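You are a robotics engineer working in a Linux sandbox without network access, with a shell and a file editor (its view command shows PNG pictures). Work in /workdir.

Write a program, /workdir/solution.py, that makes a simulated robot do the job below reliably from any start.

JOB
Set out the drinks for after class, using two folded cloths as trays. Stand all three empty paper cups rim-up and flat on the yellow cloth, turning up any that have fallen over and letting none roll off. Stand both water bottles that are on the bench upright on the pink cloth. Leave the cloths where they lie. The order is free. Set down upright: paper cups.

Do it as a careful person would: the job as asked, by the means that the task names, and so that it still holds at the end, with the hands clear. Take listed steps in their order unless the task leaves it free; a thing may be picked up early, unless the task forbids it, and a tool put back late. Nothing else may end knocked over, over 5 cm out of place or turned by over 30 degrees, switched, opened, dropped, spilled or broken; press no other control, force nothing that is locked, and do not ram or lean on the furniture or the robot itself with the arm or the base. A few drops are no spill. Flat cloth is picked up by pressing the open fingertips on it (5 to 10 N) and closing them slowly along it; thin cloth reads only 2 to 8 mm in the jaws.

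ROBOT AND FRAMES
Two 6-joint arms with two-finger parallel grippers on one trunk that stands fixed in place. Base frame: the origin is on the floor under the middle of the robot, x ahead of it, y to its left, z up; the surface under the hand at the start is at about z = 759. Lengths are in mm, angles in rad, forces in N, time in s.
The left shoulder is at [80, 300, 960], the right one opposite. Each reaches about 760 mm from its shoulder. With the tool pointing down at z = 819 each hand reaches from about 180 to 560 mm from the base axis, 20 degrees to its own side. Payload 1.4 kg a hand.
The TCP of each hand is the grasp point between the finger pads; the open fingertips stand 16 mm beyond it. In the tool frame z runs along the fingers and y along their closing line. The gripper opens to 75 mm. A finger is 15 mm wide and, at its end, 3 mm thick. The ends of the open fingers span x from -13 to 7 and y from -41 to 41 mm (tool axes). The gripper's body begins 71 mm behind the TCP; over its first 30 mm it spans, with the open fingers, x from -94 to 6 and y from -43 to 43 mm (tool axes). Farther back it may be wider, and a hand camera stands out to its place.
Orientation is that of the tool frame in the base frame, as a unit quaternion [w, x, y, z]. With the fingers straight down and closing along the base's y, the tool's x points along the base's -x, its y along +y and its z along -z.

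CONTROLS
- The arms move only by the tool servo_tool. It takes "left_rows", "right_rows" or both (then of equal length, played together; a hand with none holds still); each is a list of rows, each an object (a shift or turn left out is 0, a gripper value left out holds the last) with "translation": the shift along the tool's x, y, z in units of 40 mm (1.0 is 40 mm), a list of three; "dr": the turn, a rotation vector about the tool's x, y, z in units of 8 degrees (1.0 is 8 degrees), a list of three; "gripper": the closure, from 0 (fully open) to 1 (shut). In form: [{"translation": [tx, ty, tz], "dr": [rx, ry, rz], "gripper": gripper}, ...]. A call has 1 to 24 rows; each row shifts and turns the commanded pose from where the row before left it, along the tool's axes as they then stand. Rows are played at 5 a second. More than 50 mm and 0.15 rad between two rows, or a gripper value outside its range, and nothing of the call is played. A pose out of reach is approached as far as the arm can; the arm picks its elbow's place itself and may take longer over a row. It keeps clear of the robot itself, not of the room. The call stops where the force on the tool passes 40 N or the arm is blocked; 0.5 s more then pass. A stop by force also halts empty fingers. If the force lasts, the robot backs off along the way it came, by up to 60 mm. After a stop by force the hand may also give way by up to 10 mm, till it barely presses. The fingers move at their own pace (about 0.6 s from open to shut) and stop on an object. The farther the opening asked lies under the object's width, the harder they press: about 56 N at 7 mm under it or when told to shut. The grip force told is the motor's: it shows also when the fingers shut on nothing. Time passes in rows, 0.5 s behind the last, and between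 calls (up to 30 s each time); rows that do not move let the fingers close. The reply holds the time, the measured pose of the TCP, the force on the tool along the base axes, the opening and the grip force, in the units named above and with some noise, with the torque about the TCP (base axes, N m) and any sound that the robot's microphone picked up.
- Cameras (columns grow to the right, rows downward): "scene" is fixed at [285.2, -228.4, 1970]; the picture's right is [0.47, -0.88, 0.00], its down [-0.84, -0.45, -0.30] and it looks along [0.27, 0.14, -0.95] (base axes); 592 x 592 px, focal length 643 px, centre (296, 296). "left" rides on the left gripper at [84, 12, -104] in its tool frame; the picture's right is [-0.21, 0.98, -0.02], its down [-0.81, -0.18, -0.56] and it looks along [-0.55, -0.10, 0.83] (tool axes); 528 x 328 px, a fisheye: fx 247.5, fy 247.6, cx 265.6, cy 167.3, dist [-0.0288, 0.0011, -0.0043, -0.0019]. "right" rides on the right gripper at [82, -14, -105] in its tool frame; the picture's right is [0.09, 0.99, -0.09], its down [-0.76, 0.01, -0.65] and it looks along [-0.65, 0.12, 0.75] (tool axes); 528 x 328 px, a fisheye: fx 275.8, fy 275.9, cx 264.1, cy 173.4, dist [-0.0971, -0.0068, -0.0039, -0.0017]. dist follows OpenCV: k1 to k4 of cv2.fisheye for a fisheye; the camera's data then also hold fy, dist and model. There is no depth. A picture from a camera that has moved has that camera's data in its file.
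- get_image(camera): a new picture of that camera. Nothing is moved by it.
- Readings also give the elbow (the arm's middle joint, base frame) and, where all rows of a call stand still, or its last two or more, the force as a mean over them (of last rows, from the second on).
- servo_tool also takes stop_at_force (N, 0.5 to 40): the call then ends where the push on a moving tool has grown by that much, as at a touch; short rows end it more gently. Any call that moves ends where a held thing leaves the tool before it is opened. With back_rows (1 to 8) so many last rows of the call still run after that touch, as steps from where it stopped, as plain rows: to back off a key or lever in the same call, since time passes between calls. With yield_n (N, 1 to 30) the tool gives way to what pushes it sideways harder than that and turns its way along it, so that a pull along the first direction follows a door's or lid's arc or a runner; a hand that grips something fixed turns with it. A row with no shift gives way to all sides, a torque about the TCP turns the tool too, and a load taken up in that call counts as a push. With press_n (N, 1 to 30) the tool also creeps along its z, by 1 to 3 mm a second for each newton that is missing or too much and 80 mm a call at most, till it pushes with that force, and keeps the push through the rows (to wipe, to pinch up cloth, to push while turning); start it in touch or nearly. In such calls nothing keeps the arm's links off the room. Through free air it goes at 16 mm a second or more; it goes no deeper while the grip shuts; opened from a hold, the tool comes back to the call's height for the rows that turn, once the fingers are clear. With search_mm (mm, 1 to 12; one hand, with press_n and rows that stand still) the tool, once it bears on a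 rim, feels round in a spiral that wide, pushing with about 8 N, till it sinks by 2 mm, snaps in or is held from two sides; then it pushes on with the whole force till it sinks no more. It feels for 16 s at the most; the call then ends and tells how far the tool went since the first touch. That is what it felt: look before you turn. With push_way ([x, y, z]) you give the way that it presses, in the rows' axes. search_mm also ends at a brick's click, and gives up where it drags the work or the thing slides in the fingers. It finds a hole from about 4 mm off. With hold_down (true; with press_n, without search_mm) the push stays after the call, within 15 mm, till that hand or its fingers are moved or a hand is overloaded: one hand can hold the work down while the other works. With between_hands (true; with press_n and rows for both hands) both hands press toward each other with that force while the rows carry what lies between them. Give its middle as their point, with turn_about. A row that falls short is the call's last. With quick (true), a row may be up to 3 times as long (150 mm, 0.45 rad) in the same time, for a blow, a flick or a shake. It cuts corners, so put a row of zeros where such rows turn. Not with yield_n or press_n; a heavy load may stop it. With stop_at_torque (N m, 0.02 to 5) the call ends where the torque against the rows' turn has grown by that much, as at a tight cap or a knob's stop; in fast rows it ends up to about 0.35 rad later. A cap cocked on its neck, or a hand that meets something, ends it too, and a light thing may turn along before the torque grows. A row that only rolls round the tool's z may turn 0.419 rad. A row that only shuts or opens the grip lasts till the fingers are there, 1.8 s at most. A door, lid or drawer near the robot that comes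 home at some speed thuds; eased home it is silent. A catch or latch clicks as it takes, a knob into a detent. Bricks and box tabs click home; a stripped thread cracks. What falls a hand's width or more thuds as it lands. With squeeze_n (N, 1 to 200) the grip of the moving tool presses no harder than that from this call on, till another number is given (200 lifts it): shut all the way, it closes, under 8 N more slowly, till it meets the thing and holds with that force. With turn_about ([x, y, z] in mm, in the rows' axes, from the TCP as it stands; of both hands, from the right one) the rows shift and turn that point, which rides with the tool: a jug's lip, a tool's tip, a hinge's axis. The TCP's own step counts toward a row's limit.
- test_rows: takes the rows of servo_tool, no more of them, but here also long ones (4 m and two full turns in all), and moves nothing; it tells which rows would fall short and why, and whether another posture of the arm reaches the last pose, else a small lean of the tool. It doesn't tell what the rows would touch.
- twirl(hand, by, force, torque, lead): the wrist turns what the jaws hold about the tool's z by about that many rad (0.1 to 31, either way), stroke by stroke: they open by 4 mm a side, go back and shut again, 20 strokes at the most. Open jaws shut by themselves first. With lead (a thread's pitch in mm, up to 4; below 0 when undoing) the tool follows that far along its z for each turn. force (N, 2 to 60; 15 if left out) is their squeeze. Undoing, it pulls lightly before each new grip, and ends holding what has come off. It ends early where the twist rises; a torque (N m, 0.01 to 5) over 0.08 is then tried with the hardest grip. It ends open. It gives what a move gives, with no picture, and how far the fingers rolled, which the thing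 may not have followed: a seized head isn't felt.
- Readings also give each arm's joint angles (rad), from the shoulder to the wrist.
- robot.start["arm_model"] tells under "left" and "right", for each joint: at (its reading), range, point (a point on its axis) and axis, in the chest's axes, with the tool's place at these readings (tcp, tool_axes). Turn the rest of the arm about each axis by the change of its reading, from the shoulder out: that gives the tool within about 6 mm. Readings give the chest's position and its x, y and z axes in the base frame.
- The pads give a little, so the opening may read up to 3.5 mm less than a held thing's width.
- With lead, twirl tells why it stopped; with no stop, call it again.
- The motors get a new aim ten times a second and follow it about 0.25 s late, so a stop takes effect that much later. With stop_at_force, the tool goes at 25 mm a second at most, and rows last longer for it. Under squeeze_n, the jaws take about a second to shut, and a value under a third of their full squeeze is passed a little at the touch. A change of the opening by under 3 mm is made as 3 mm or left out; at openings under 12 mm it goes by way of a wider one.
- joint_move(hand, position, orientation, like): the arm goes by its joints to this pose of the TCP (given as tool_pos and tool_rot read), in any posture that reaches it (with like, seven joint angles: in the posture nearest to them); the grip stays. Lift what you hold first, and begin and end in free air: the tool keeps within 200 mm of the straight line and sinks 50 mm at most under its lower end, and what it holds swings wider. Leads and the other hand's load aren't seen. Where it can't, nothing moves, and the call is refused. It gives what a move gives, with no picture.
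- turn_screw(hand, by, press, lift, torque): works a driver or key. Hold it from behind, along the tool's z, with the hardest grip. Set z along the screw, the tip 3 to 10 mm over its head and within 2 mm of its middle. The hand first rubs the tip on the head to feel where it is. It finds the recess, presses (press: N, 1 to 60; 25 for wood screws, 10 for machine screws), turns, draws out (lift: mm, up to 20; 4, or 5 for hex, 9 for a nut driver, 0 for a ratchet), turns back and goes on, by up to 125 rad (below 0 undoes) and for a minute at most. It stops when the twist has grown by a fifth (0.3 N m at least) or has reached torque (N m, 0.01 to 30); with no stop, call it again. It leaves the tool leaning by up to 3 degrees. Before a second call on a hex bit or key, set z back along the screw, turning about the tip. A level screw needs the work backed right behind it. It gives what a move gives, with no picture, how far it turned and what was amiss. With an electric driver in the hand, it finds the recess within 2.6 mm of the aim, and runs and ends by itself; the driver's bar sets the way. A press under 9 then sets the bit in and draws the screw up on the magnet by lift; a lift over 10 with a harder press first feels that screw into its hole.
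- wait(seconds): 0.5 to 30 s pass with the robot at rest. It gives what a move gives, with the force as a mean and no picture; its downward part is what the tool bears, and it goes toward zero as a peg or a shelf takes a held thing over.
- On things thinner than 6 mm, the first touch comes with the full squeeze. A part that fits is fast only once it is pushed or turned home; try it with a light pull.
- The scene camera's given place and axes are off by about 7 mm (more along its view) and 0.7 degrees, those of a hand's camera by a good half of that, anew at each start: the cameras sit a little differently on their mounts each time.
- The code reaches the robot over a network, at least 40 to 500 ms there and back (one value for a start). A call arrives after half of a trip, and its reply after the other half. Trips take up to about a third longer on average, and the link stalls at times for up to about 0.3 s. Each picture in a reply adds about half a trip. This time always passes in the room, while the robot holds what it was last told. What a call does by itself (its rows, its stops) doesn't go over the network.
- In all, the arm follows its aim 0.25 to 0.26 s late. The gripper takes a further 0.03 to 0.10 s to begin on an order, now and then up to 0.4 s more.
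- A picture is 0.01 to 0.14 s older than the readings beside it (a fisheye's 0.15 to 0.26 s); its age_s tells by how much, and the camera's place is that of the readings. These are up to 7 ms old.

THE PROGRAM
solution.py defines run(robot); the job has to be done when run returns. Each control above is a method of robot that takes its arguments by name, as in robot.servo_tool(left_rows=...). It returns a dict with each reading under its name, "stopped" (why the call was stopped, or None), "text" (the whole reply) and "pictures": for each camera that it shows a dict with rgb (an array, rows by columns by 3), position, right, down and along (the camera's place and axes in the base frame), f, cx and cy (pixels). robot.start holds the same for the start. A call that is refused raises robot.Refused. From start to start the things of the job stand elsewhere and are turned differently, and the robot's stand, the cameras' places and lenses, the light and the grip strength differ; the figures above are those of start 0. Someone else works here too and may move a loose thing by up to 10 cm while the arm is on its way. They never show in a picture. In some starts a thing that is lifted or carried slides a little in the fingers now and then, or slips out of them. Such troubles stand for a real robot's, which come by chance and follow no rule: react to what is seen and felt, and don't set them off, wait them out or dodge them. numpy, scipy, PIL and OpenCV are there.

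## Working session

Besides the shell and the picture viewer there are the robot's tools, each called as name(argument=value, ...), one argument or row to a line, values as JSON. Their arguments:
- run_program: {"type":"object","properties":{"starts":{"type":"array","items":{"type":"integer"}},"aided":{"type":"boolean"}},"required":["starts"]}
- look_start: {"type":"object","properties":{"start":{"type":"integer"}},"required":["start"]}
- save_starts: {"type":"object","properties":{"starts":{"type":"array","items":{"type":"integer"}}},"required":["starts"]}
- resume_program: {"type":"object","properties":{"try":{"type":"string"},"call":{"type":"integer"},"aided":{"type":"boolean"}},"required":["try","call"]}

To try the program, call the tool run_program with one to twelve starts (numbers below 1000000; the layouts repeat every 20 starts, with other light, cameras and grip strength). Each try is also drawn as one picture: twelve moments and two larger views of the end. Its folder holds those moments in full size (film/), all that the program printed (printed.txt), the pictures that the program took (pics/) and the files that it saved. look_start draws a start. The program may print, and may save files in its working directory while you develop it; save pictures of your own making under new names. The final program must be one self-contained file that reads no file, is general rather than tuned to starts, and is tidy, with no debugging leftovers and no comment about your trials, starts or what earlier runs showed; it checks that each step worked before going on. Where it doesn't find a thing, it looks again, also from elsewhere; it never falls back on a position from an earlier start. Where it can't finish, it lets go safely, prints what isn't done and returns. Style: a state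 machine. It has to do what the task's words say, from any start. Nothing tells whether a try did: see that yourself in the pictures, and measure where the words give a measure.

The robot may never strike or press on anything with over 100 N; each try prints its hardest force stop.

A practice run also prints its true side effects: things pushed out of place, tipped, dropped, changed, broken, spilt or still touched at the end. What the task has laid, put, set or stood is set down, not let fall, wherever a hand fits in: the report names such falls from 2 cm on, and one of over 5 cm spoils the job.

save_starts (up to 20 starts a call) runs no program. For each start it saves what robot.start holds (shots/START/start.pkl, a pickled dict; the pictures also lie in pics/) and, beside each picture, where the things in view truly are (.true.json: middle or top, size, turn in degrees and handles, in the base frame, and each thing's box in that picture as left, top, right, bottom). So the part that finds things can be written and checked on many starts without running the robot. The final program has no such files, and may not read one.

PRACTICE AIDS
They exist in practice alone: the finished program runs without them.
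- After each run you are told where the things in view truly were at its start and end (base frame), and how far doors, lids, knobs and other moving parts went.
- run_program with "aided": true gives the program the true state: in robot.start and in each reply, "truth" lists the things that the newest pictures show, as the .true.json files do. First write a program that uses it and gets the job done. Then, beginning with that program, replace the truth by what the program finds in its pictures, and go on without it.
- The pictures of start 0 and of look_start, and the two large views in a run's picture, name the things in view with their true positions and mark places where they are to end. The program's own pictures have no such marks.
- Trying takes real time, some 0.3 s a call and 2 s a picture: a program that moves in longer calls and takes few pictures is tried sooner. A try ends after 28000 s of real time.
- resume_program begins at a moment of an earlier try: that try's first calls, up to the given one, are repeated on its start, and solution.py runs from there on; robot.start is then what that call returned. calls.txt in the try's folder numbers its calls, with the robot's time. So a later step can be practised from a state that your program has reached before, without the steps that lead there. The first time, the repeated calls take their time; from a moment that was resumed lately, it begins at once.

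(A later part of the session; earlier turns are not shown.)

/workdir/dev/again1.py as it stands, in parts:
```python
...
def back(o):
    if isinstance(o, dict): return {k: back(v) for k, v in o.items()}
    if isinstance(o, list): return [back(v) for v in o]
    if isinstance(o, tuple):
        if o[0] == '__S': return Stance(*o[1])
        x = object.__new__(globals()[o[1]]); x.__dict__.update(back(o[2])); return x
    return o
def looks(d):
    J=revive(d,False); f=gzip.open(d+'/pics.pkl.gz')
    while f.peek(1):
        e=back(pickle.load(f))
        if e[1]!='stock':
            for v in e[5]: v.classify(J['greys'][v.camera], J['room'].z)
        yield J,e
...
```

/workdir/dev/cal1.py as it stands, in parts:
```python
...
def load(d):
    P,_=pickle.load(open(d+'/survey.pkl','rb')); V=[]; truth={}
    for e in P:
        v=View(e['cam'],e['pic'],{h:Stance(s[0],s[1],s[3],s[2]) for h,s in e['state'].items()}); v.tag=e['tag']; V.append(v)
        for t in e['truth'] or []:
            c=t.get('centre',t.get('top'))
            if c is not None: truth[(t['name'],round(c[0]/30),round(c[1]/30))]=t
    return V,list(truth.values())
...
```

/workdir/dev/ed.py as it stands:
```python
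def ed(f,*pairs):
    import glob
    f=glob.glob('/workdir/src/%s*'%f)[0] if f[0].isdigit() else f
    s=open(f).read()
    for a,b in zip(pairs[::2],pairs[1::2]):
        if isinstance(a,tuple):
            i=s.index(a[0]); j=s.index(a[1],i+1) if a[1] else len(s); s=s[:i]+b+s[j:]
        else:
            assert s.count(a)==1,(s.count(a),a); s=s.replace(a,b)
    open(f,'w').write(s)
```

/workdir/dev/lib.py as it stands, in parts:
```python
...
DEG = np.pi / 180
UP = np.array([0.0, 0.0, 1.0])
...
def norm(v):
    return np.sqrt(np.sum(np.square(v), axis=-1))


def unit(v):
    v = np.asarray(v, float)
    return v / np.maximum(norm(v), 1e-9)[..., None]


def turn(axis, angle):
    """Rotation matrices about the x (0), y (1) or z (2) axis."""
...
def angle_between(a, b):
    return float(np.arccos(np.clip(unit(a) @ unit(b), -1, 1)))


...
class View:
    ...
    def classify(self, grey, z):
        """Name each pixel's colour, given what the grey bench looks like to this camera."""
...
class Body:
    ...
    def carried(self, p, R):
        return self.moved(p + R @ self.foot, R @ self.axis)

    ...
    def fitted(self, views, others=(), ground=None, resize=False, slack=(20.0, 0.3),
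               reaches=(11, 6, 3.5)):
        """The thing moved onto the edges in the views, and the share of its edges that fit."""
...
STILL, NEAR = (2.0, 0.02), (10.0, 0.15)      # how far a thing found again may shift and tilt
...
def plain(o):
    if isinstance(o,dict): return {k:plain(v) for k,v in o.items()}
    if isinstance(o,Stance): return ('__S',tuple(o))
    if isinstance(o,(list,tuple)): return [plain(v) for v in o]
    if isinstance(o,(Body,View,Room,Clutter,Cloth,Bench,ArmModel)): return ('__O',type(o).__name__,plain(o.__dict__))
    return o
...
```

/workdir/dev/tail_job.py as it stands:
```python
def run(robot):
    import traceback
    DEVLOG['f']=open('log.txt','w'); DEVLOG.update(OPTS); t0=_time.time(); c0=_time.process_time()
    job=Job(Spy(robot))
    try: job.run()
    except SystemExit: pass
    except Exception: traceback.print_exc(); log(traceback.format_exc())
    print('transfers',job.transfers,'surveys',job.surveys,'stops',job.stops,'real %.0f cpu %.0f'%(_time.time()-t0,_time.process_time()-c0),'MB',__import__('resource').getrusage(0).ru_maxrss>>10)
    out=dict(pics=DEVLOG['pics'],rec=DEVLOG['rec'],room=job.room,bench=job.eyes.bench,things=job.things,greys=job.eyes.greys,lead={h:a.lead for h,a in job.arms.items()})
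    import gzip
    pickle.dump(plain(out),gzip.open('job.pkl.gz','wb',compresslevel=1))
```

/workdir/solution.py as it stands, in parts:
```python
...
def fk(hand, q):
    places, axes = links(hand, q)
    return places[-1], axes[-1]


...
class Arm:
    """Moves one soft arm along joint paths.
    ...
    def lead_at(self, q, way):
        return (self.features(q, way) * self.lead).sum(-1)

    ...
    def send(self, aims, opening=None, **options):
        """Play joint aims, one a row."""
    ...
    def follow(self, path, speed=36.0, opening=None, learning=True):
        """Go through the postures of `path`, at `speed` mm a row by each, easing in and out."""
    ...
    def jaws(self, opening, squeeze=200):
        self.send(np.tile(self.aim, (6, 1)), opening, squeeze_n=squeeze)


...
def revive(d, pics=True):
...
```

```bash
cd /workdir && cat dev/devlib.py | head -60; cat mk.sh build.py; grep -h "reply:" runs/0{16,17,18,20,21}*/log.txt | cut -d']' -f2- | cut -c1-150 | sed 's/[0-9.]\+/N/g' | sort | uniq -c
```

```text
# ---- dev helpers
import pickle, time as _time
np.set_printoptions(suppress=True, linewidth=200, precision=2)
DEVLOG = {'f': None, 'rec': [], 'pics': [], 't': 0, 'quiet': False}
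def log(*a):
    if DEVLOG['quiet']: return
    print(f"[{DEVLOG['t']:.0f}]", *[np.round(x, 2) if isinstance(x, (float, np.floating)) else x for x in a], file=DEVLOG['f'], flush=True)
def trace(kind, arm, x):
    if kind == 'servo':
        DEVLOG['t'] = x['time_s']
        extra = [l for l in x['text'].split('\n') if not l.startswith(('left_', 'right_', 'time_s', 'chest', 'head pan', 'stops so')) and 'joints allow' not in l]
        if extra or x['stopped']: log('  reply:', x['stopped'], extra)
        DEVLOG['rec'].append((kind, arm.hand, x['time_s'], arm.aim.copy(), arm.q.copy(), arm.way.copy(), arm.load, arm.force, arm.width, x[arm.hand + '_grip_force']))
    else:
        DEVLOG['rec'].append((kind, arm.hand, DEVLOG['t'], np.array(x), arm.q.copy()))
def truths(name):
    return [t for t in DEVLOG.get('truth') or [] if t['name'].endswith(name)]
def watch(job, state):
    DEVLOG['state'] = state.__name__
    if DEVLOG.get('limit') and job.transfers >= DEVLOG['limit'] and state.__name__ in ('plan', 'survey'): raise SystemExit
def keep(job, thing, seen, views):
    if len(views) > 4 or DEVLOG['f'] is None: return
    T = truths(thing.NAME)
    if T:
        t = min(T, key=lambda t: norm(seen.middle - t['centre']))
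        if norm(seen.middle - t['centre']) < 70: log('      vs truth', seen.middle - t['centre'], 'tilt', t['tilt'], t['foot_top_z'], t['centre'])
    if DEVLOG['state'] == 'reach' and norm(thing.middle - job.transfer.thing.middle) > 25: return
    if DEVLOG.get('last') is views: return
    DEVLOG['last'] = views
    n = DEVLOG['n'] = DEVLOG.get('n', 0) + 1
    tiles = []
    views = views[::-1]
    for v in views:
        im = cv2.resize(v.rgb[..., ::-1], None, fx=2, fy=2)
        for b, c in ((thing, (0, 0, 255)), (seen, (0, 255, 0))):
            o = b.outline(v)
            for uv in v.project(b.edge_points(o[0], o[1])): cv2.circle(im, tuple(np.clip(uv * 2 + .5, -999, 9999).astype(int).tolist()), 1, c, -1)
        if v is views[0] and v.camera != 'scene': tiles.append(cv2.resize(im, (644, 400), interpolation=cv2.INTER_AREA))
        else: tiles.append(cv2.getRectSubPix(im, (330, 400), tuple(np.clip(v.project(seen.middle) * 2, 0, np.array(im.shape[1::-1]) - 1).tolist())))
    cv2.imwrite('look%02d_%s.jpg' % (n, DEVLOG['state']), np.hstack(tiles)); log('      look', n)
    spool((n, DEVLOG['state'], thing, seen, list(job.things), [slim(v) for v in views], DEVLOG.get('truth'), job.tool()))
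def plain(o):
    if isinstance(o,dict): return {k:plain(v) for k,v in o.items()}
    if isinstance(o,Stance): return ('__S',tuple(o))
    if isinstance(o,(list,tuple)): return [plain(v) for v in o]
    if isinstance(o,(Body,View,Room,Clutter,Cloth,Bench,ArmModel)): return ('__O',type(o).__name__,plain(o.__dict__))
    return o
def spool(e):
    import gzip
    with gzip.open('pics.pkl.gz', 'ab', compresslevel=1) as f: pickle.dump(plain(e), f)
def slim(v):
    import copy
    v = copy.copy(v); v.tone = None; return v
def snap(job, tag):
    if not DEVLOG.get('snap'): return
    DEVLOG['truth'] = None
    T = [job.robot.get_image(camera=c)['pictures'][c]['rgb'][..., ::-1] for c in (job.arm.hand, OTHER[job.arm.hand])]
    n = DEVLOG['n'] = DEVLOG.get('n', 0) + 1
    cv2.imwrite('look%02d_%s.jpg' % (n, tag), np.hstack(T))
    T = truths(job.transfer.thing.NAME); p = job.tool()[0]
#!/bin/bash
# ./mk.sh "dict(snap=1,limit=3)"
cd /workdir; python3 build.py dev/tail_job.py; echo "OPTS=${1:-dict()}" >> solution.py; python3 -c "import ast;ast.parse(open('/workdir/solution.py').read())"
import sys,glob,re
# python3 build.py [tail.py]  -> dev build;  python3 build.py final -> clean build
arg=sys.argv[1] if len(sys.argv)>1 else None
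src='\n\n\n'.join(open(f).read().strip('\n') for f in sorted(glob.glob('/workdir/src/*.py')))+'\n'
if arg=='final':
    src=''.join(l for l in src.splitlines(True) if '#DEV' not in l)
    open('/workdir/solution.py','w').write(src)
else:
    src+='\n\n'+open('/workdir/dev/devlib.py').read()
    open('/workdir/dev/lib.py','w').write(src)
    if arg: open('/workdir/solution.py','w').write(src+'\n\n'+open(arg).read())
     16    reply: None ["left hand out of reach, approached as far as the arm can: row N (row N: the arm would meet the robot's body; short by N mm and N
      1    reply: None ["left hand out of reach, approached as far as the arm can: row N (row N: the arm would meet the robot's body; short by N mm and N 
      1    reply: None ["right hand out of reach, approached as far as the arm can: row N (row N: the arm can't take that pose from this posture; short by N
      5    reply: None ['heard: thud']
      1    reply: None ['heard: thud, thud']
      2    reply: stopped in row N (left hand): the held thing left the tool; the commanded pose is now the measured one ['stopped in row N (left hand): the h
      1    reply: stopped in row N (right hand): the held thing left the tool; the commanded pose is now the measured one ['stopped in row N (right hand): the
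```

```bash
cd /workdir && cat > /tmp/t.py <<'EOF'
import sys,glob; sys.path.insert(0,'/workdir/dev')
from cal1 import *
J=revive('/workdir/runs/021_start520'); room=J['room']
R=[r for r in J['rec'] if 396<=r[2]<=402]
a=R[0]; g=[r for r in R if r[0]=='follow'][0]
open('/workdir/dev/tail_ease.py','w').write('''
def run(robot):
    arm=Arm(robot,'right'); arm.aim=np.array(%r); arm.way=np.array(%r); arm.lead=np.array(%r); goal=np.array(%r)
    def show(n): print(n,'aim',fk('right',arm.aim)[0].round(),'at',fk('right',arm.q)[0].round(),(arm.aim-arm.q).round(3),arm.force)
    orig=robot.servo_tool
    class R:
        def servo_tool(s,**k):
            r=orig(**k); print(len(k['right_rows']),np.round(k['right_rows'][0]['translation'],2),np.round(k['right_rows'][0]['dr'],2),[l for l in r['text'].split('\\n') if not l.startswith(('left_','right_','chest'))]); return r
    arm.robot=R()
    show('start')
    if EASE:
        arm.send(np.linspace(arm.aim, arm.q + arm.lead_at(arm.q, 0.5 * arm.way), 5)[1:]); show('eased')
    arm.jaws(56.4); show('open')
    try: arm.follow(np.linspace(arm.q,goal,5)[1:],9.0)
    except Stopped as e: print(e)
    show('glide'); print(fk('right',goal)[0])
'''%(a[3].tolist(),a[5].tolist(),J['lead']['right'].tolist(),g[3].tolist()))
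EOF
python3 /tmp/t.py; python3 build.py dev/tail_ease.py; echo "EASE=0" >> solution.py
```

```text
(no output)
```

resume_program(
  try="021_start520",
  call=192,
  aided=true,
)

```text
start 520: the program crashed; ended at 399 s after 1 calls; force stops 0; side effects: the hand isn't clear of water; picture: runs/022_start520/film.png
truly, at the start (base frame, mm): paper cup middle [582.0, -20.0, 816.0], turned 87.0 degrees; folded cleaning cloth middle [460.0, 22.0, 768.0]; paper cup middle [634.0, -396.0, 798.0], turned 18.0 degrees; paper cup middle [653.0, -93.0, 813.0], turned 178.0 degrees; water bottle middle [601.0, 50.0, 865.0], turned 80.0 degrees; folded cleaning cloth middle [520.0, 257.0, 768.0]; water bottle middle [650.0, -276.0, 865.0], turned 143.0 degrees; chalk block middle [556.0, -451.0, 778.0], turned -48.0 degrees; lid middle [650.0, -276.0, 968.0], turned 143.0 degrees; lid middle [601.0, 50.0, 968.0], turned 80.0 degrees; silver collar handle middle [787.0, 176.0, 781.0], turned to -0.0 degrees (shut 0.0, open 42.0); spring collar middle [783.0, 197.0, 776.0], turned 139.0 degrees
truly, at the end (base frame, mm): paper cup middle [514.0, 74.0, 828.0], turned 83.0 degrees; folded cleaning cloth middle [460.0, 22.0, 768.0]; paper cup middle [634.0, -396.0, 798.0], turned 18.0 degrees; paper cup middle [653.0, -93.0, 813.0], turned 178.0 degrees; water bottle middle [508.0, 299.0, 878.0], turned 105.0 degrees; folded cleaning cloth middle [520.0, 257.0, 768.0]; water bottle middle [317.0, 4.0, 865.0], turned -114.0 degrees; lid middle [317.0, 4.0, 969.0], turned -114.0 degrees; lid middle [505.0, 299.0, 982.0], turned 105.0 degrees
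truly, parts that move: silver collar handle turns from 0 (shut) to 42 (open) degrees: -0 at the start, -0 to -0 on the way, -0 at the end; silver collar handle turns from 0 (shut) to 42 (open) degrees: -0 at the start, -0 to -0 on the way, -0 at the end; silver collar handle turns from 0 (shut) to 42 (open) degrees: -0 at the start, -0 to -0 on the way, -0 at the end; silver collar handle turns from 0 (shut) to 42 (open) degrees: 0 at the start, 0 to 0 on the way, 0 at the end; silver collar handle turns from 0 (shut) to 42 (open) degrees: -0 at the start, -0 to -0 on the way, -0 at the end; cream box front latch turns from 0 (shut) to 100 (open) degrees: 30 at the start, 30 to 30 on the way, 30 at the end; grey lid handle slides from 0 (shut) to 12 (open) mm: -0 at the start, -0 to -0 on the way, -0 at the end
start aim [318.  17. 949.] at [317.  22. 971.] [-0.    0.04  0.02 -0.01 -0.03 -0.02] [-0.4 -2.   5.8]
6 [0. 0. 0.] [0. 0. 0.] ['time_s: 398.8', "right hand out of reach, approached as far as the arm can: row 1 (row 1: the arm can't take that pose from this posture; short by 0.0 mm and 0.052 rad)", "right joints allow a turn about the tool's z of: [2.967, -1.047]"]
[399]   reply: None ["right hand out of reach, approached as far as the arm can: row 1 (row 1: the arm can't take that pose from this posture; short by 0.0 mm and 0.052 rad)"]
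Traceback (most recent call last):
  File "solution.py", line 2355, in run
    arm.jaws(56.4); show('open')
    ~~~~~~~~^^^^^^
  File "solution.py", line 471, in jaws
    self.send(np.tile(self.aim, (6, 1)), opening, squeeze_n=squeeze)
    ~~~~~~~~~^^^^^^^^^^^^^^^^^^^^^^^^^^^^^^^^^^^^^^^^^^^^^^^^^^^^^^^
  File "solution.py", line 402, in send
    raise Stopped(reply["stopped"] or "out of reach")
<run_path>.Stopped: out of reach
```

```bash
cd /workdir && python3 build.py dev/tail_ease.py; echo "EASE=1" >> solution.py
```

```text
(no output)
```

resume_program(
  try="021_start520",
  call=192,
  aided=true,
)

```text
start 520: the program ran to its end; ended at 404 s after 3 calls; force stops 0; side effects: none; picture: runs/023_start520/film.png
truly, at the start (base frame, mm): paper cup middle [582.0, -20.0, 816.0], turned 87.0 degrees; folded cleaning cloth middle [460.0, 22.0, 768.0]; paper cup middle [634.0, -396.0, 798.0], turned 18.0 degrees; paper cup middle [653.0, -93.0, 813.0], turned 178.0 degrees; water bottle middle [601.0, 50.0, 865.0], turned 80.0 degrees; folded cleaning cloth middle [520.0, 257.0, 768.0]; water bottle middle [650.0, -276.0, 865.0], turned 143.0 degrees; chalk block middle [556.0, -451.0, 778.0], turned -48.0 degrees; lid middle [650.0, -276.0, 968.0], turned 143.0 degrees; lid middle [601.0, 50.0, 968.0], turned 80.0 degrees; silver collar handle middle [787.0, 176.0, 781.0], turned to -0.0 degrees (shut 0.0, open 42.0); spring collar middle [783.0, 197.0, 776.0], turned 139.0 degrees
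truly, at the end (base frame, mm): paper cup middle [514.0, 74.0, 828.0], turned 83.0 degrees; folded cleaning cloth middle [460.0, 22.0, 768.0]; paper cup middle [634.0, -396.0, 798.0], turned 18.0 degrees; paper cup middle [653.0, -93.0, 813.0], turned 178.0 degrees; water bottle middle [508.0, 299.0, 878.0], turned 105.0 degrees; folded cleaning cloth middle [520.0, 257.0, 768.0]; water bottle middle [317.0, 4.0, 865.0], turned -114.0 degrees; lid middle [317.0, 4.0, 968.0], turned -114.0 degrees; lid middle [505.0, 299.0, 982.0], turned 105.0 degrees
truly, parts that move: silver collar handle turns from 0 (shut) to 42 (open) degrees: -0 at the start, -0 to -0 on the way, -0 at the end
start aim [318.  17. 949.] at [317.  22. 971.] [-0.    0.04  0.02 -0.01 -0.03 -0.02] [-0.4 -2.   5.8]
4 [-0.12 -0.   -0.07] [ 0.03 -0.09 -0.03] ['time_s: 398.3', "right joints allow a turn about the tool's z of: [2.967, -1.047]"]
eased aim [316.  23. 970.] at [317.  23. 972.] [ 0.    0.    0.01 -0.   -0.   -0.  ] [ 0.3 -0.4  0.8]
6 [0. 0. 0.] [0. 0. 0.] ['time_s: 400.8', "right joints allow a turn about the tool's z of: [2.967, -1.047]"]
open aim [316.  23. 970.] at [317.  23. 970.] [ 0.    0.   -0.    0.01 -0.   -0.01] [ 2.8 -0.3  1.8]
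7 [-0.12 -0.03 -0.03] [ 0.04 -0.04 -0.03] ['time_s: 403.2', "right joints allow a turn about the tool's z of: [2.967, -1.222]"]
glide aim [310.  36. 999.] at [310.  35. 999.] [ 0.    0.01 -0.02  0.01 -0.01  0.01] [-3.9 -4.4 -3.4]
[309.77  34.37 999.73]
```

```bash
cd /workdir && cat > /tmp/e.py <<'EOF'
import sys; sys.path.insert(0,'/workdir/dev')
from ed import ed
ed('20','''    def jaws(self''','''    def ease(self):
        """Stop pressing on whatever is touched."""
        self.send(np.linspace(self.aim, self.q + self.lead_at(self.q, 0.5 * self.way), 5)[1:])

    def jaws(self''')
ed('80','''        self.held, self.engaged, self.arm.load = None, False, 0.0
        if thing:
            self.things.append(thing)
        self.arm.jaws(grip.release)
''','''        self.held, self.arm.load = None, 0.0
        if thing:
            self.things.append(thing)
        self.arm.ease()
        self.arm.jaws(grip.release)
        self.engaged = False
''')
EOF
python3 /tmp/e.py; python3 build.py
cat > dev/held1.py <<'EOF'
import sys,glob; sys.path.insert(0,'/workdir/dev')
from again1 import *
rows=[]
def raw(d):
    f=gzip.open(d+'/pics.pkl.gz')
    while f.peek(1):
        e=pickle.load(f)
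        if e[1] in('lift','carry'): yield back(e)
for d in sum([sorted(glob.glob('/workdir/runs/'+a)) for a in sys.argv[2:]],[]):
    J=revive(d,False)
    for (n,state,thing,seen,things,views,truth,tool) in raw(d):
        if not truth or thing.NAME!='bottle': continue
        T=[x for x in truth if x['name'].endswith('bottle')]; L=[x for x in truth if x['name']=='lid']
        if not T: continue
        x=min(T,key=lambda x:norm(thing.middle-x['centre']))
        if norm(thing.middle-x['centre'])>80: continue
        L=[l for l in L if abs(norm(np.subtract(l['centre'],x['centre']))-103.5)<6]
        ax=unit(np.subtract(L[0]['centre'],x['centre'])) if L else None
        rows.append(plain(dict(d=d.split('/')[-1],n=n,state=state,thing=thing,seen=seen,things=things,views=views,centre=np.array(x['centre']),tilt=x['tilt'],axis=ax,tool=tool,greys=J['greys'],z=J['room'].z)))
pickle.dump(rows,open(sys.argv[1],'wb'))
print(len(rows))
EOF
(timeout 550 python3 dev/held1.py /tmp/h0.pkl '020*' '016*' &  timeout 550 python3 dev/held1.py /tmp/h1.pkl '021*' '017*' '018*'; wait); ls -la /tmp/h?.pkl
```

```text
146
-rw-r--r-- 1 agent agent 713118087 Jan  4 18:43 /tmp/h1.pklTraceback (most recent call last):
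  File "/workdir/dev/held1.py", line 11, in <module>
    for (n,state,thing,seen,things,views,truth,tool) in raw(d):
                                                        ~~~^^^
  File "/workdir/dev/held1.py", line 5, in raw
    f=gzip.open(d+'/pics.pkl.gz')
    binary_file = GzipFile(filename, gz_mode, compresslevel)
    fileobj = self.myfileobj = builtins.open(filename, mode or 'rb')
                               ~~~~~~~~~~~~~^^^^^^^^^^^^^^^^^^^^^^^^
FileNotFoundError: [Errno 2] No such file or directory: '/workdir/runs/016_start0/pics.pkl.gz'
```

```bash
cd /workdir && timeout 550 python3 dev/held1.py /tmp/h0.pkl '020*'; cat > /tmp/t.py <<'EOF'
import sys; sys.path.insert(0,'/workdir/dev')
from again1 import *
np.set_printoptions(precision=1)
k=0
for f in('/tmp/h0.pkl','/tmp/h1.pkl'):
  R=pickle.load(open(f,'rb'))
  for r in R:
    tool=r.pop('tool'); r=back(r)
    if r['axis'] is None: ax=None; ea=abs(r['thing'].tilt/DEG-r['tilt']); eb=abs(r['seen'].tilt/DEG-r['tilt'])
    else: ea,eb=[angle_between(r[k].axis,r['axis'])/DEG for k in('thing','seen')]
    k+=1
    if ea>2 or eb>2 or norm(r['thing'].middle-r['centre'])>7: print(r['d'],r['n'],r['state'],'axis' if r['axis'] is not None else 'tilt','prior %.1f seen %.1f'%(ea,eb),r['thing'].middle-r['centre'],r['seen'].middle-r['centre'],'truetilt',r['tilt'], '' if r['axis'] is None else tool[1].T@np.cross(r['thing'].axis,r['axis'])/DEG, tool[1].T@np.cross(r['thing'].axis,r['seen'].axis)/DEG)
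  del R
print(k)
EOF
python3 /tmp/t.py
```

```text
42
020_start1409 21 lift axis prior 0.8 seen 1.1 [-0.4  1.6 -7.9] [1.3 0.1 1.4] truetilt 1 [ 0.5  0.3 -0.5] [ 0.2  1.3 -0.2]
020_start2416 15 lift axis prior 1.4 seen 2.2 [-3.1 -3.7  0.7] [-1.6 -2.2  0.3] truetilt 1 [-0.6 -0.7  1. ] [ 0.3  0.7 -0.5]
020_start2416 16 carry axis prior 2.5 seen 4.2 [ 1.  -1.   1.7] [ 2.5 -3.8  1.5] truetilt 2 [-1.  -1.4  1.8] [ 0.5  1.5 -0.9]
020_start3413 28 carry axis prior 1.8 seen 3.1 [-1.2  1.7  1.9] [0.5 0.2 3.6] truetilt 1 [ 0.6 -1.2 -1.2] [ 0.9  1.8 -1.6]
020_start418 30 carry axis prior 1.1 seen 2.2 [-1.1 -0.7  3.8] [-2.1 -1.   4. ] truetilt 1 [-0.7 -0.8  0.4] [ 1.2 -1.4 -0.7]
020_start5417 27 lift axis prior 2.5 seen 0.8 [ 3.2  4.1 -6.7] [ 2.1  1.4 -9.9] truetilt 4 [ 0.9  2.2 -0.9] [ 0.4  1.6 -0.5]
020_start5417 28 carry axis prior 0.1 seen 0.3 [  1.3  -0.9 -10.2] [  0.5  -1.2 -10. ] truetilt 1 [ 0.1  0.1 -0.1] [ 0.1  0.4 -0.1]
020_start6411 22 carry axis prior 0.9 seen 4.6 [-0.3 -2.3  4.8] [-2.6 -0.3  7.1] truetilt 2 [-0.4 -0.7  0.2] [ 1.7 -4.6 -1. ]
020_start6411 23 carry axis prior 3.2 seen 1.4 [-3.7 -0.1  6.6] [-1.5  0.8  3.2] truetilt 4 [-2.1  2.3  1. ] [-1.1  1.4  0.6]
020_start7408 3 lift axis prior 2.8 seen 1.8 [-2.1  6.9  1.7] [-1.8  6.9  1.1] truetilt 3 [ 1.4 -0.1 -2.4] [ 0.5  0.2 -0.8]
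020_start7408 4 carry axis prior 2.1 seen 0.5 [-3.3  2.3  2.4] [-0.1  3.6  2.5] truetilt 2 [ 1.   0.7 -1.7] [ 1.2  0.9 -2. ]
021_start520 16 carry axis prior 0.3 seen 4.9 [ 0.3 -2.1  2.2] [-0.4  2.8  1.7] truetilt 1 [-0.2 -0.1  0.2] [ 0.5 -4.9 -0.4]
021_start520 17 carry axis prior 4.2 seen 4.1 [-0.8  1.7  2.9] [0.3 2.9 5.3] truetilt 4 [-0.8  4.1  0.7] [ 0.4  0.3 -0.3]
021_start627 4 carry axis prior 0.5 seen 2.1 [0.3 0.9 1.9] [-0.7 -0.9  2.3] truetilt 0 [-0.1  0.4  0.2] [ 0.7  1.6 -1.2]
021_start650 29 carry axis prior 1.7 seen 4.7 [-2.3 -1.8  0.5] [-0.9 -2.2  1.4] truetilt 2 [ 0.4 -1.5 -0.7] [ 1.4  2.6 -2.7]
021_start650 30 carry axis prior 4.5 seen 0.3 [-0.2 -2.8  0.7] [-0.6 -0.8  1.2] truetilt 4 [-0.9 -4.1  1.6] [-0.8 -3.9  1.4]
021_start650 31 carry axis prior 0.8 seen 2.4 [-1.1 -0.2  2.2] [-0.2 -0.9  1.2] truetilt 1 [-0.3 -0.5  0.6] [ 0.1  1.7 -0.2]
021_start719 10 carry axis prior 2.4 seen 1.3 [0.1 1.9 2.6] [-1.2  3.2  2.8] truetilt 1 [-1.2  0.2  2. ] [-0.5  0.4  0.9]
017_start210 27 lift axis prior 2.2 seen 2.6 [-2.1  3.1  2.1] [0.5 3.6 1.5] truetilt 0 [ 0.3 -2.1 -0.6] [ 0.3  0.5 -0.5]
017_start210 28 carry axis prior 2.4 seen 1.8 [-1.6  4.   1.6] [-0.6  3.5  2. ] truetilt 3 [ 0.4 -2.2 -0.7] [ 0.2 -0.5 -0.4]
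017_start211 33 lift axis prior 1.4 seen 2.4 [-1.9 -0.2  1.3] [0.  0.8 1.8] truetilt 1 [-0.3 -1.2  0.6] [-0.1  1.1  0.1]
017_start211 34 carry axis prior 2.3 seen 1.8 [-0.4  0.8  1.8] [0.1 0.1 2.4] truetilt 3 [-0.1 -2.3  0.2] [ 0.2 -0.6 -0.3]
017_start214 16 carry axis prior 2.3 seen 0.7 [ 0.7 -0.7  0.2] [-0.3  2.6  0.5] truetilt 2 [-1.  -1.1  1.7] [-0.8 -0.6  1.3]
017_start215 10 carry axis prior 0.6 seen 0.9 [ 4.4 -3.1  4.6] [ 3.9 -2.6  3.8] truetilt 0 [-0.   0.6  0. ] [-0.2 -0.3  0.2]
017_start215 21 lift axis prior 0.6 seen 2.4 [ 0.2 -1.1  2.7] [-0.1 -1.4 -3.2] truetilt 0 [ 0.3 -0.5 -0.2] [ 1.  -2.8 -0.6]
017_start215 22 carry axis prior 2.7 seen 3.2 [ 3.2 -1.5 -4.1] [ 3.3 -1.  -4.2] truetilt 2 [-0.6  2.6  0.4] [-0.3 -0.5  0.2]
017_start219 3 lift axis prior 1.1 seen 2.1 [-2.6  1.1  1. ] [-0.9  3.1  0.6] truetilt 0 [-0.3 -0.3  1. ] [-0.1  1.7  0.5]
018_start300 4 carry axis prior 0.7 seen 2.4 [ 1.3 -3.1  1.4] [ 0.8 -3.4  1.7] truetilt 0 [-0.4  0.5  0.4] [ 1.  -0.9 -1. ]
018_start300 15 lift axis prior 0.3 seen 2.9 [ 0.  -1.8  1.9] [ 0.6 -0.9  1.7] truetilt 0 [-0.2 -0.1  0.2] [ 1.8  0.6 -1.9]
018_start300 16 carry axis prior 2.8 seen 3.0 [ 1.1 -0.8  1.5] [ 1.6 -0.3  2.1] truetilt 3 [-2.  -0.3  2. ] [ 0.1 -0.4 -0.1]
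018_start302 13 carry axis prior 1.2 seen 2.1 [0.6 1.7 3.5] [-0.6  1.1  3.9] truetilt 1 [-0.5  1.1  0.3] [ 0.5 -0.7 -0.3]
018_start304 3 lift axis prior 0.7 seen 2.7 [-2.2 -3.4  2.3] [ 2.3 -3.3 -0.4] truetilt 1 [-0.1 -0.7  0.1] [ 1.  -2.2 -1.8]
018_start304 19 lift axis prior 3.0 seen 2.4 [-0.4 -1.2  0.8] [ 1.5 -0.3 -0.4] truetilt 92 [0.5 2.8 1. ] [-0.1  0.8 -0.2]
018_start304 20 carry axis prior 2.2 seen 1.4 [ 1.6 -1.9  0.3] [-0.3 -3.9 -0.7] truetilt 2 [0.4 1.9 0.9] [-0.1  1.3 -0.3]
018_start304 25 lift axis prior 0.8 seen 0.4 [ 1.9 -5.7 -4.7] [ 1.5 -2.4  1.3] truetilt 0 [-0.4  0.5  0.4] [-0.5  0.9  0.5]
018_start305 13 carry axis prior 0.5 seen 0.6 [-2.1  6.1  4.4] [-1.7  1.1 -0.4] truetilt 1 [-0.  -0.4 -0.3] [ 0.  -0.9  0. ]
018_start305 19 carry axis prior 2.1 seen 0.6 [0.8 1.9 2.4] [-0.3  2.8  1.5] truetilt 2 [-0.7  1.9  0.7] [-1.   1.5  1. ]
018_start305 31 carry axis prior 0.8 seen 1.8 [-1.   2.1  9.8] [-1.1  1.1  2.5] truetilt 1 [-0.5 -0.6  0.3] [-0.5 -2.4  0.3]
018_start307 6 lift axis prior 0.5 seen 2.3 [-1.3 -0.8  2.6] [-0.6  0.9  3.6] truetilt 1 [ 0.2  0.5 -0.1] [ 0.5 -1.8 -0.3]
018_start307 7 carry axis prior 3.0 seen 1.4 [0.7 0.8 3.8] [ 0.3  0.7 -2.7] truetilt 2 [ 0.3  3.  -0.1] [-0.5  1.9  0.3]
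018_start311 12 lift axis prior 3.0 seen 0.2 [-6.8  2.2  2.3] [-1.2  1.5  1.3] truetilt 2 [ 1.  -2.2 -1.7] [ 1.  -2.  -1.7]
018_start314 12 lift axis prior 3.6 seen 1.7 [-3.4 -1.   4. ] [-2.3 -2.3  4.7] truetilt 90 [-2.   1.8 -2.4] [-1.2  2.9 -1.4]
018_start314 13 carry axis prior 1.5 seen 3.0 [-2.   2.4  3.4] [-0.5  1.5  1.2] truetilt 88 [-0.4 -1.3 -0.4] [-1.2  1.4 -1.4]
018_start314 18 lift axis prior 0.5 seen 2.0 [ 0.8 -0.5  1.9] [ 0.3 -1.6 -1.2] truetilt 90 [ 0.  -0.5 -0. ] [-0.  -2.5 -0. ]
188
```

```bash
cd /workdir && rm /tmp/h?.pkl; cat > dev/held2.py <<'EOF'
import sys,glob; sys.path.insert(0,'/workdir/dev')
from again1 import *
rows=[]
def raw(d):
    f=gzip.open(d+'/pics.pkl.gz')
    while f.peek(1):
        e=pickle.load(f)
        if e[1] in('lift','carry'): yield back(e)
for d in sum([sorted(glob.glob('/workdir/runs/'+a)) for a in sys.argv[2:]],[]):
    J=revive(d,False)
    for (n,state,thing,seen,things,views,truth,(p,R)) in raw(d):
        if not truth: continue
        for v in views: v.classify(J['greys'][v.camera], J['room'].z)
        if state=='carry': thing=held.carried(p,R)
        else: held=thing.carried(-R.T@p,R.T)
        a=thing.fitted(views,things,slack=(2,.02),reaches=(4,3.5))
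        b=thing.fitted(views,things,slack=(4,.02),reaches=(6,3.5))
        slid=[held.carried(p - sunk * UP, R @ turn(1, step * (6 + abs(step) / 2) * DEG)) for sunk in (0, 7) for step in range(-9, 10)]
        rough,_=max((g.fitted(views,things,slack=NEAR) for g in slid),key=lambda fit: fit[1] - 0.1 * angle_between(fit[0].axis, thing.axis))
        c=rough.fitted(views,things,slack=NEAR,reaches=(6,3.5))
        new=c[0] if c[1]>b[1]+.15+.1*angle_between(c[0].axis,thing.axis) else b[0]
        held=new.carried(-R.T@p,R.T)
        T=[x for x in truth if x['name'].endswith(thing.NAME)]; L=[x for x in truth if x['name']=='lid']
        if not T: continue
        x=min(T,key=lambda x:norm(thing.middle-x['centre']))
        if norm(thing.middle-x['centre'])>80: continue
        L=[l for l in L if abs(norm(np.subtract(l['centre'],x['centre']))-103.5)<6 and thing.NAME=='bottle']
        V=[(thing,0),(seen,0),a,b,c]
        ang=[angle_between(o.axis,np.subtract(L[0]['centre'],x['centre']))/DEG if L else abs(o.tilt/DEG-x['tilt']) for o,_ in V]
        rows.append((d.split('/')[-1],n,state,thing.NAME,np.array([o.middle-x['centre'] for o,_ in V]),np.array([s for _,s in V]),np.array(ang),angle_between(c[0].axis,thing.axis)))
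    pickle.dump(rows,open(sys.argv[1],'wb'))
EOF
(timeout 570 python3 dev/held2.py /tmp/h0.pkl '020*' '017*' &  timeout 570 python3 dev/held2.py /tmp/h1.pkl '021*' '018*'; wait) 2>&1 | tail; cat > /tmp/t.py <<'EOF'
import pickle,numpy as np
np.set_printoptions(suppress=True,precision=1,linewidth=200)
R=pickle.load(open('/tmp/h0.pkl','rb'))+pickle.load(open('/tmp/h1.pkl','rb'))
print(len({r[0] for r in R}))
for name in('cup','bottle'):
    r=[x for x in R if x[3]==name]; E=np.linalg.norm([x[4] for x in r],axis=2); S=np.array([x[5] for x in r]); T=np.array([x[6] for x in r]); A=np.array([x[7] for x in r]); k=np.arange(len(r)); print(name,len(r))
    for nm,c in [('prior',0*k),('old',0*k+1),('a',0*k+2),('b',0*k+3),('c',0*k+4)]+[('%s mix%.2f %.2f'%('ab'[f-2],m,lim),np.where((S[:,f]<lim)&(S[:,4]>S[:,f]+m+.1*A),4,f)) for f in(2,3) for m in(.06,.1,.15) for lim in(.72,)]:
        print('  %-16s'%nm,np.percentile(E[k,c],[50,90,98,100]),np.percentile(T[k,c],[50,90,98,100]))
EOF
python3 /tmp/t.py
```

```text
40
cup 273
  prior            [ 2.6  5.6 10.8 21.3] [ 0.6  2.3  6.1 24.9]
  old              [2.1 3.5 5.  7.8] [0.4 0.9 1.8 6.1]
  a                [ 2.1  4.1 10.  19.8] [ 0.5  1.6  6.  24.8]
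  b                [ 2.1  4.1  9.1 18.7] [ 0.5  1.5  5.8 24.7]
  c                [2.1 3.7 6.  9.7] [0.4 1.  2.8 7.2]
  a mix0.06 0.72   [2.1 3.7 5.2 8. ] [0.5 1.3 3.1 5.1]
  a mix0.10 0.72   [2.1 3.7 5.1 8. ] [0.5 1.3 2.9 5.1]
  a mix0.15 0.72   [2.1 3.7 5.1 8. ] [0.5 1.3 2.9 5.1]
  b mix0.06 0.72   [2.1 3.7 5.5 8. ] [0.4 1.3 3.  5.3]
  b mix0.10 0.72   [2.1 3.7 5.4 8. ] [0.5 1.3 3.2 5.3]
  b mix0.15 0.72   [2.1 3.7 5.4 8. ] [0.5 1.3 3.2 5.3]
bottle 187
  prior            [ 3.   5.   9.1 22.2] [ 0.7  1.9  3.3 12.6]
  old              [ 3.2  4.7  7.3 10.9] [0.9 2.2 4.1 4.9]
  a                [ 3.   4.8 10.4 21.7] [ 0.7  1.8  3.1 12.8]
  b                [ 3.   4.6 11.4 21.6] [ 0.7  1.8  3.1 12.6]
  c                [ 3.3  5.5 12.3 36.8] [ 1.5  3.9  6.8 26.8]
  a mix0.06 0.72   [ 3.   4.7 10.2 13.7] [0.7 2.1 3.7 6.6]
  a mix0.10 0.72   [ 3.   4.5  8.1 13.7] [0.7 1.9 2.9 6.6]
  a mix0.15 0.72   [ 3.   4.5  8.2 13.7] [0.7 1.9 2.9 6.6]
  b mix0.06 0.72   [ 3.   4.5 10.5 13.7] [0.7 2.1 3.5 6.6]
  b mix0.10 0.72   [ 3.   4.5  8.2 13.7] [0.7 2.  3.1 6.6]
  b mix0.15 0.72   [ 3.   4.5 10.5 13.7] [0.7 1.9 2.9 6.6]
```

```bash
cd /workdir && cat > /tmp/t.py <<'EOF'
import pickle,numpy as np
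np.set_printoptions(suppress=True,precision=2,linewidth=200)
R=pickle.load(open('/tmp/h0.pkl','rb'))+pickle.load(open('/tmp/h1.pkl','rb'))
for x in R:
    E=np.linalg.norm(x[4],axis=1); c=4 if x[5][2]<.72 and x[5][4]>x[5][2]+.1+.1*x[7] else 2
    if max(E[[0,1,c]])>8.5 or max(x[6][[0,1,c]])>3.4: print(x[0][:3]+x[0][9:],x[1],x[2][0],x[3][0],'E',E.round(),'T',x[6].round(),'S',x[5][2:],'c' if c==4 else 'a')
EOF
python3 /tmp/t.py
```

```text
0201409 22 c b E [14.  1. 14. 14. 21.] T [1. 1. 1. 1. 2.] S [0.81 0.81 0.77] a
0202416 16 c b E [3. 5. 2. 2. 2.] T [2. 4. 2. 2. 2.] S [0.75 0.75 0.74] a
020418 10 c c E [18.  2. 16. 14.  8.] T [13.  2. 13. 13.  5.] S [0.32 0.44 0.66] c
020418 22 c c E [11.  3.  8.  4.  3.] T [3. 0. 4. 4. 0.] S [0.57 0.71 0.82] c
020418 36 c c E [2. 3. 2. 2. 4.] T [1. 4. 1. 1. 4.] S [0.56 0.58 0.7 ] c
0204412 9 l b E [ 6.  3.  5.  5. 12.] T [1. 1. 1. 1. 2.] S [0.47 0.52 0.79] c
0205417 27 l b E [ 9. 10. 10. 11.  4.] T [3. 1. 2. 2. 1.] S [0.66 0.72 0.78] c
0205417 28 c b E [11. 10. 10. 10. 18.] T [2. 0. 2. 2. 2.] S [0.74 0.74 0.76] a
0206411 22 c b E [5. 8. 4. 5. 5.] T [2. 5. 2. 2. 4.] S [0.53 0.55 0.61] a
0209405 28 c c E [6. 1. 3. 1. 1.] T [3. 0. 3. 3. 0.] S [0.54 0.63 0.71] c
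0209405 34 l c E [14.  4. 14. 14.  4.] T [17.  2. 17. 17.  2.] S [0.32 0.31 0.65] c
0209405 35 c c E [18.  2. 17. 17.  2.] T [25.  0. 25. 25.  0.] S [0.36 0.38 0.62] c
017208 40 c c E [10.  3.  8.  6.  3.] T [4. 0. 4. 4. 0.] S [0.57 0.59 0.74] c
017208 41 c c E [6. 2. 5. 4. 2.] T [4. 1. 3. 3. 1.] S [0.78 0.79 0.8 ] a
017219 10 c b E [22.  4. 22. 22.  3.] T [13.  1. 13. 13.  2.] S [0.26 0.39 0.77] c
021520 16 c b E [3. 3. 3. 3. 3.] T [1. 5. 2. 1. 4.] S [0.62 0.6  0.72] a
021520 17 c b E [5. 6. 6. 6. 7.] T [2. 4. 2. 2. 4.] S [0.58 0.58 0.56] a
021627 9 l b E [ 3.  4.  3.  4. 10.] T [2. 1. 1. 1. 1.] S [0.56 0.7  0.71] c
021650 10 c c E [10.  2.  7.  5.  3.] T [6. 2. 6. 5. 2.] S [0.53 0.73 0.85] c
021650 29 c b E [1. 3. 1. 1. 1.] T [0. 5. 0. 0. 0.] S [0.74 0.74 0.74] a
021719 10 c b E [21.  4. 21. 20.  4.] T [12.  1. 12. 13.  2.] S [0.1  0.39 0.81] c
018301 5 c c E [18.  0. 18. 19.  0.] T [8. 0. 7. 7. 0.] S [0.37 0.37 0.88] c
018302 18 l c E [2. 3. 2. 2. 3.] T [0. 6. 1. 1. 7.] S [0.6  0.62 0.63] a
018302 19 c c E [7. 2. 5. 5. 1.] T [5. 1. 4. 4. 3.] S [0.38 0.5  0.58] c
018302 25 c c E [6. 2. 6. 4. 2.] T [4. 0. 4. 4. 0.] S [0.6  0.61 0.8 ] c
018304 12 l c E [21.  3. 20. 17.  2.] T [6. 0. 6. 6. 0.] S [0.28 0.32 0.87] c
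018304 25 l b E [8. 3. 7. 6. 2.] T [1. 0. 1. 1. 6.] S [0.2  0.3  0.66] c
018304 26 c b E [2. 3. 2. 3. 3.] T [7. 2. 7. 7. 9.] S [0.63 0.66 0.63] a
018305 30 l b E [ 2. 11.  3.  3.  8.] T [1. 1. 1. 1. 0.] S [0.71 0.71 0.8 ] a
018305 42 l c E [11.  8. 10. 10.  8.] T [13.  1. 13. 13.  1.] S [0.31 0.32 0.66] c
018305 43 c c E [8. 3. 6. 4. 6.] T [1. 5. 2. 1. 3.] S [0.44 0.47 0.61] c
018311 52 c c E [11.  2. 10.  7.  2.] T [4. 1. 3. 4. 1.] S [0.44 0.46 0.64] c
018314 12 l b E [5. 6. 5. 3. 8.] T [4. 2. 3. 3. 2.] S [0.7  0.71 0.73] a
018314 43 c c E [4. 1. 3. 3. 1.] T [3. 0. 3. 3. 0.] S [0.65 0.61 0.67] a
```

```bash
cd /workdir && python3 build.py final && grep -n "log(\|DEVLOG\|truth\|snap(\|trace(\|keep(\|open(" solution.py | grep -v rot_log; python3 -m pyflakes solution.py 2>&1 | head; awk 'length>100' solution.py | wc -l; wc -l solution.py; python3 -c "import runpy; print(runpy.run_path('solution.py')['run'])"; cp solution.py /workdir/final_024.py
```

```text
577:        r, g, b = np.moveaxis(np.log((smooth + 3) / (gain * grey + 3)), 2, 0)
python3.13: No module named pyflakes
0
2215 solution.py
<function run at 0x7f622a5a5d00>
```

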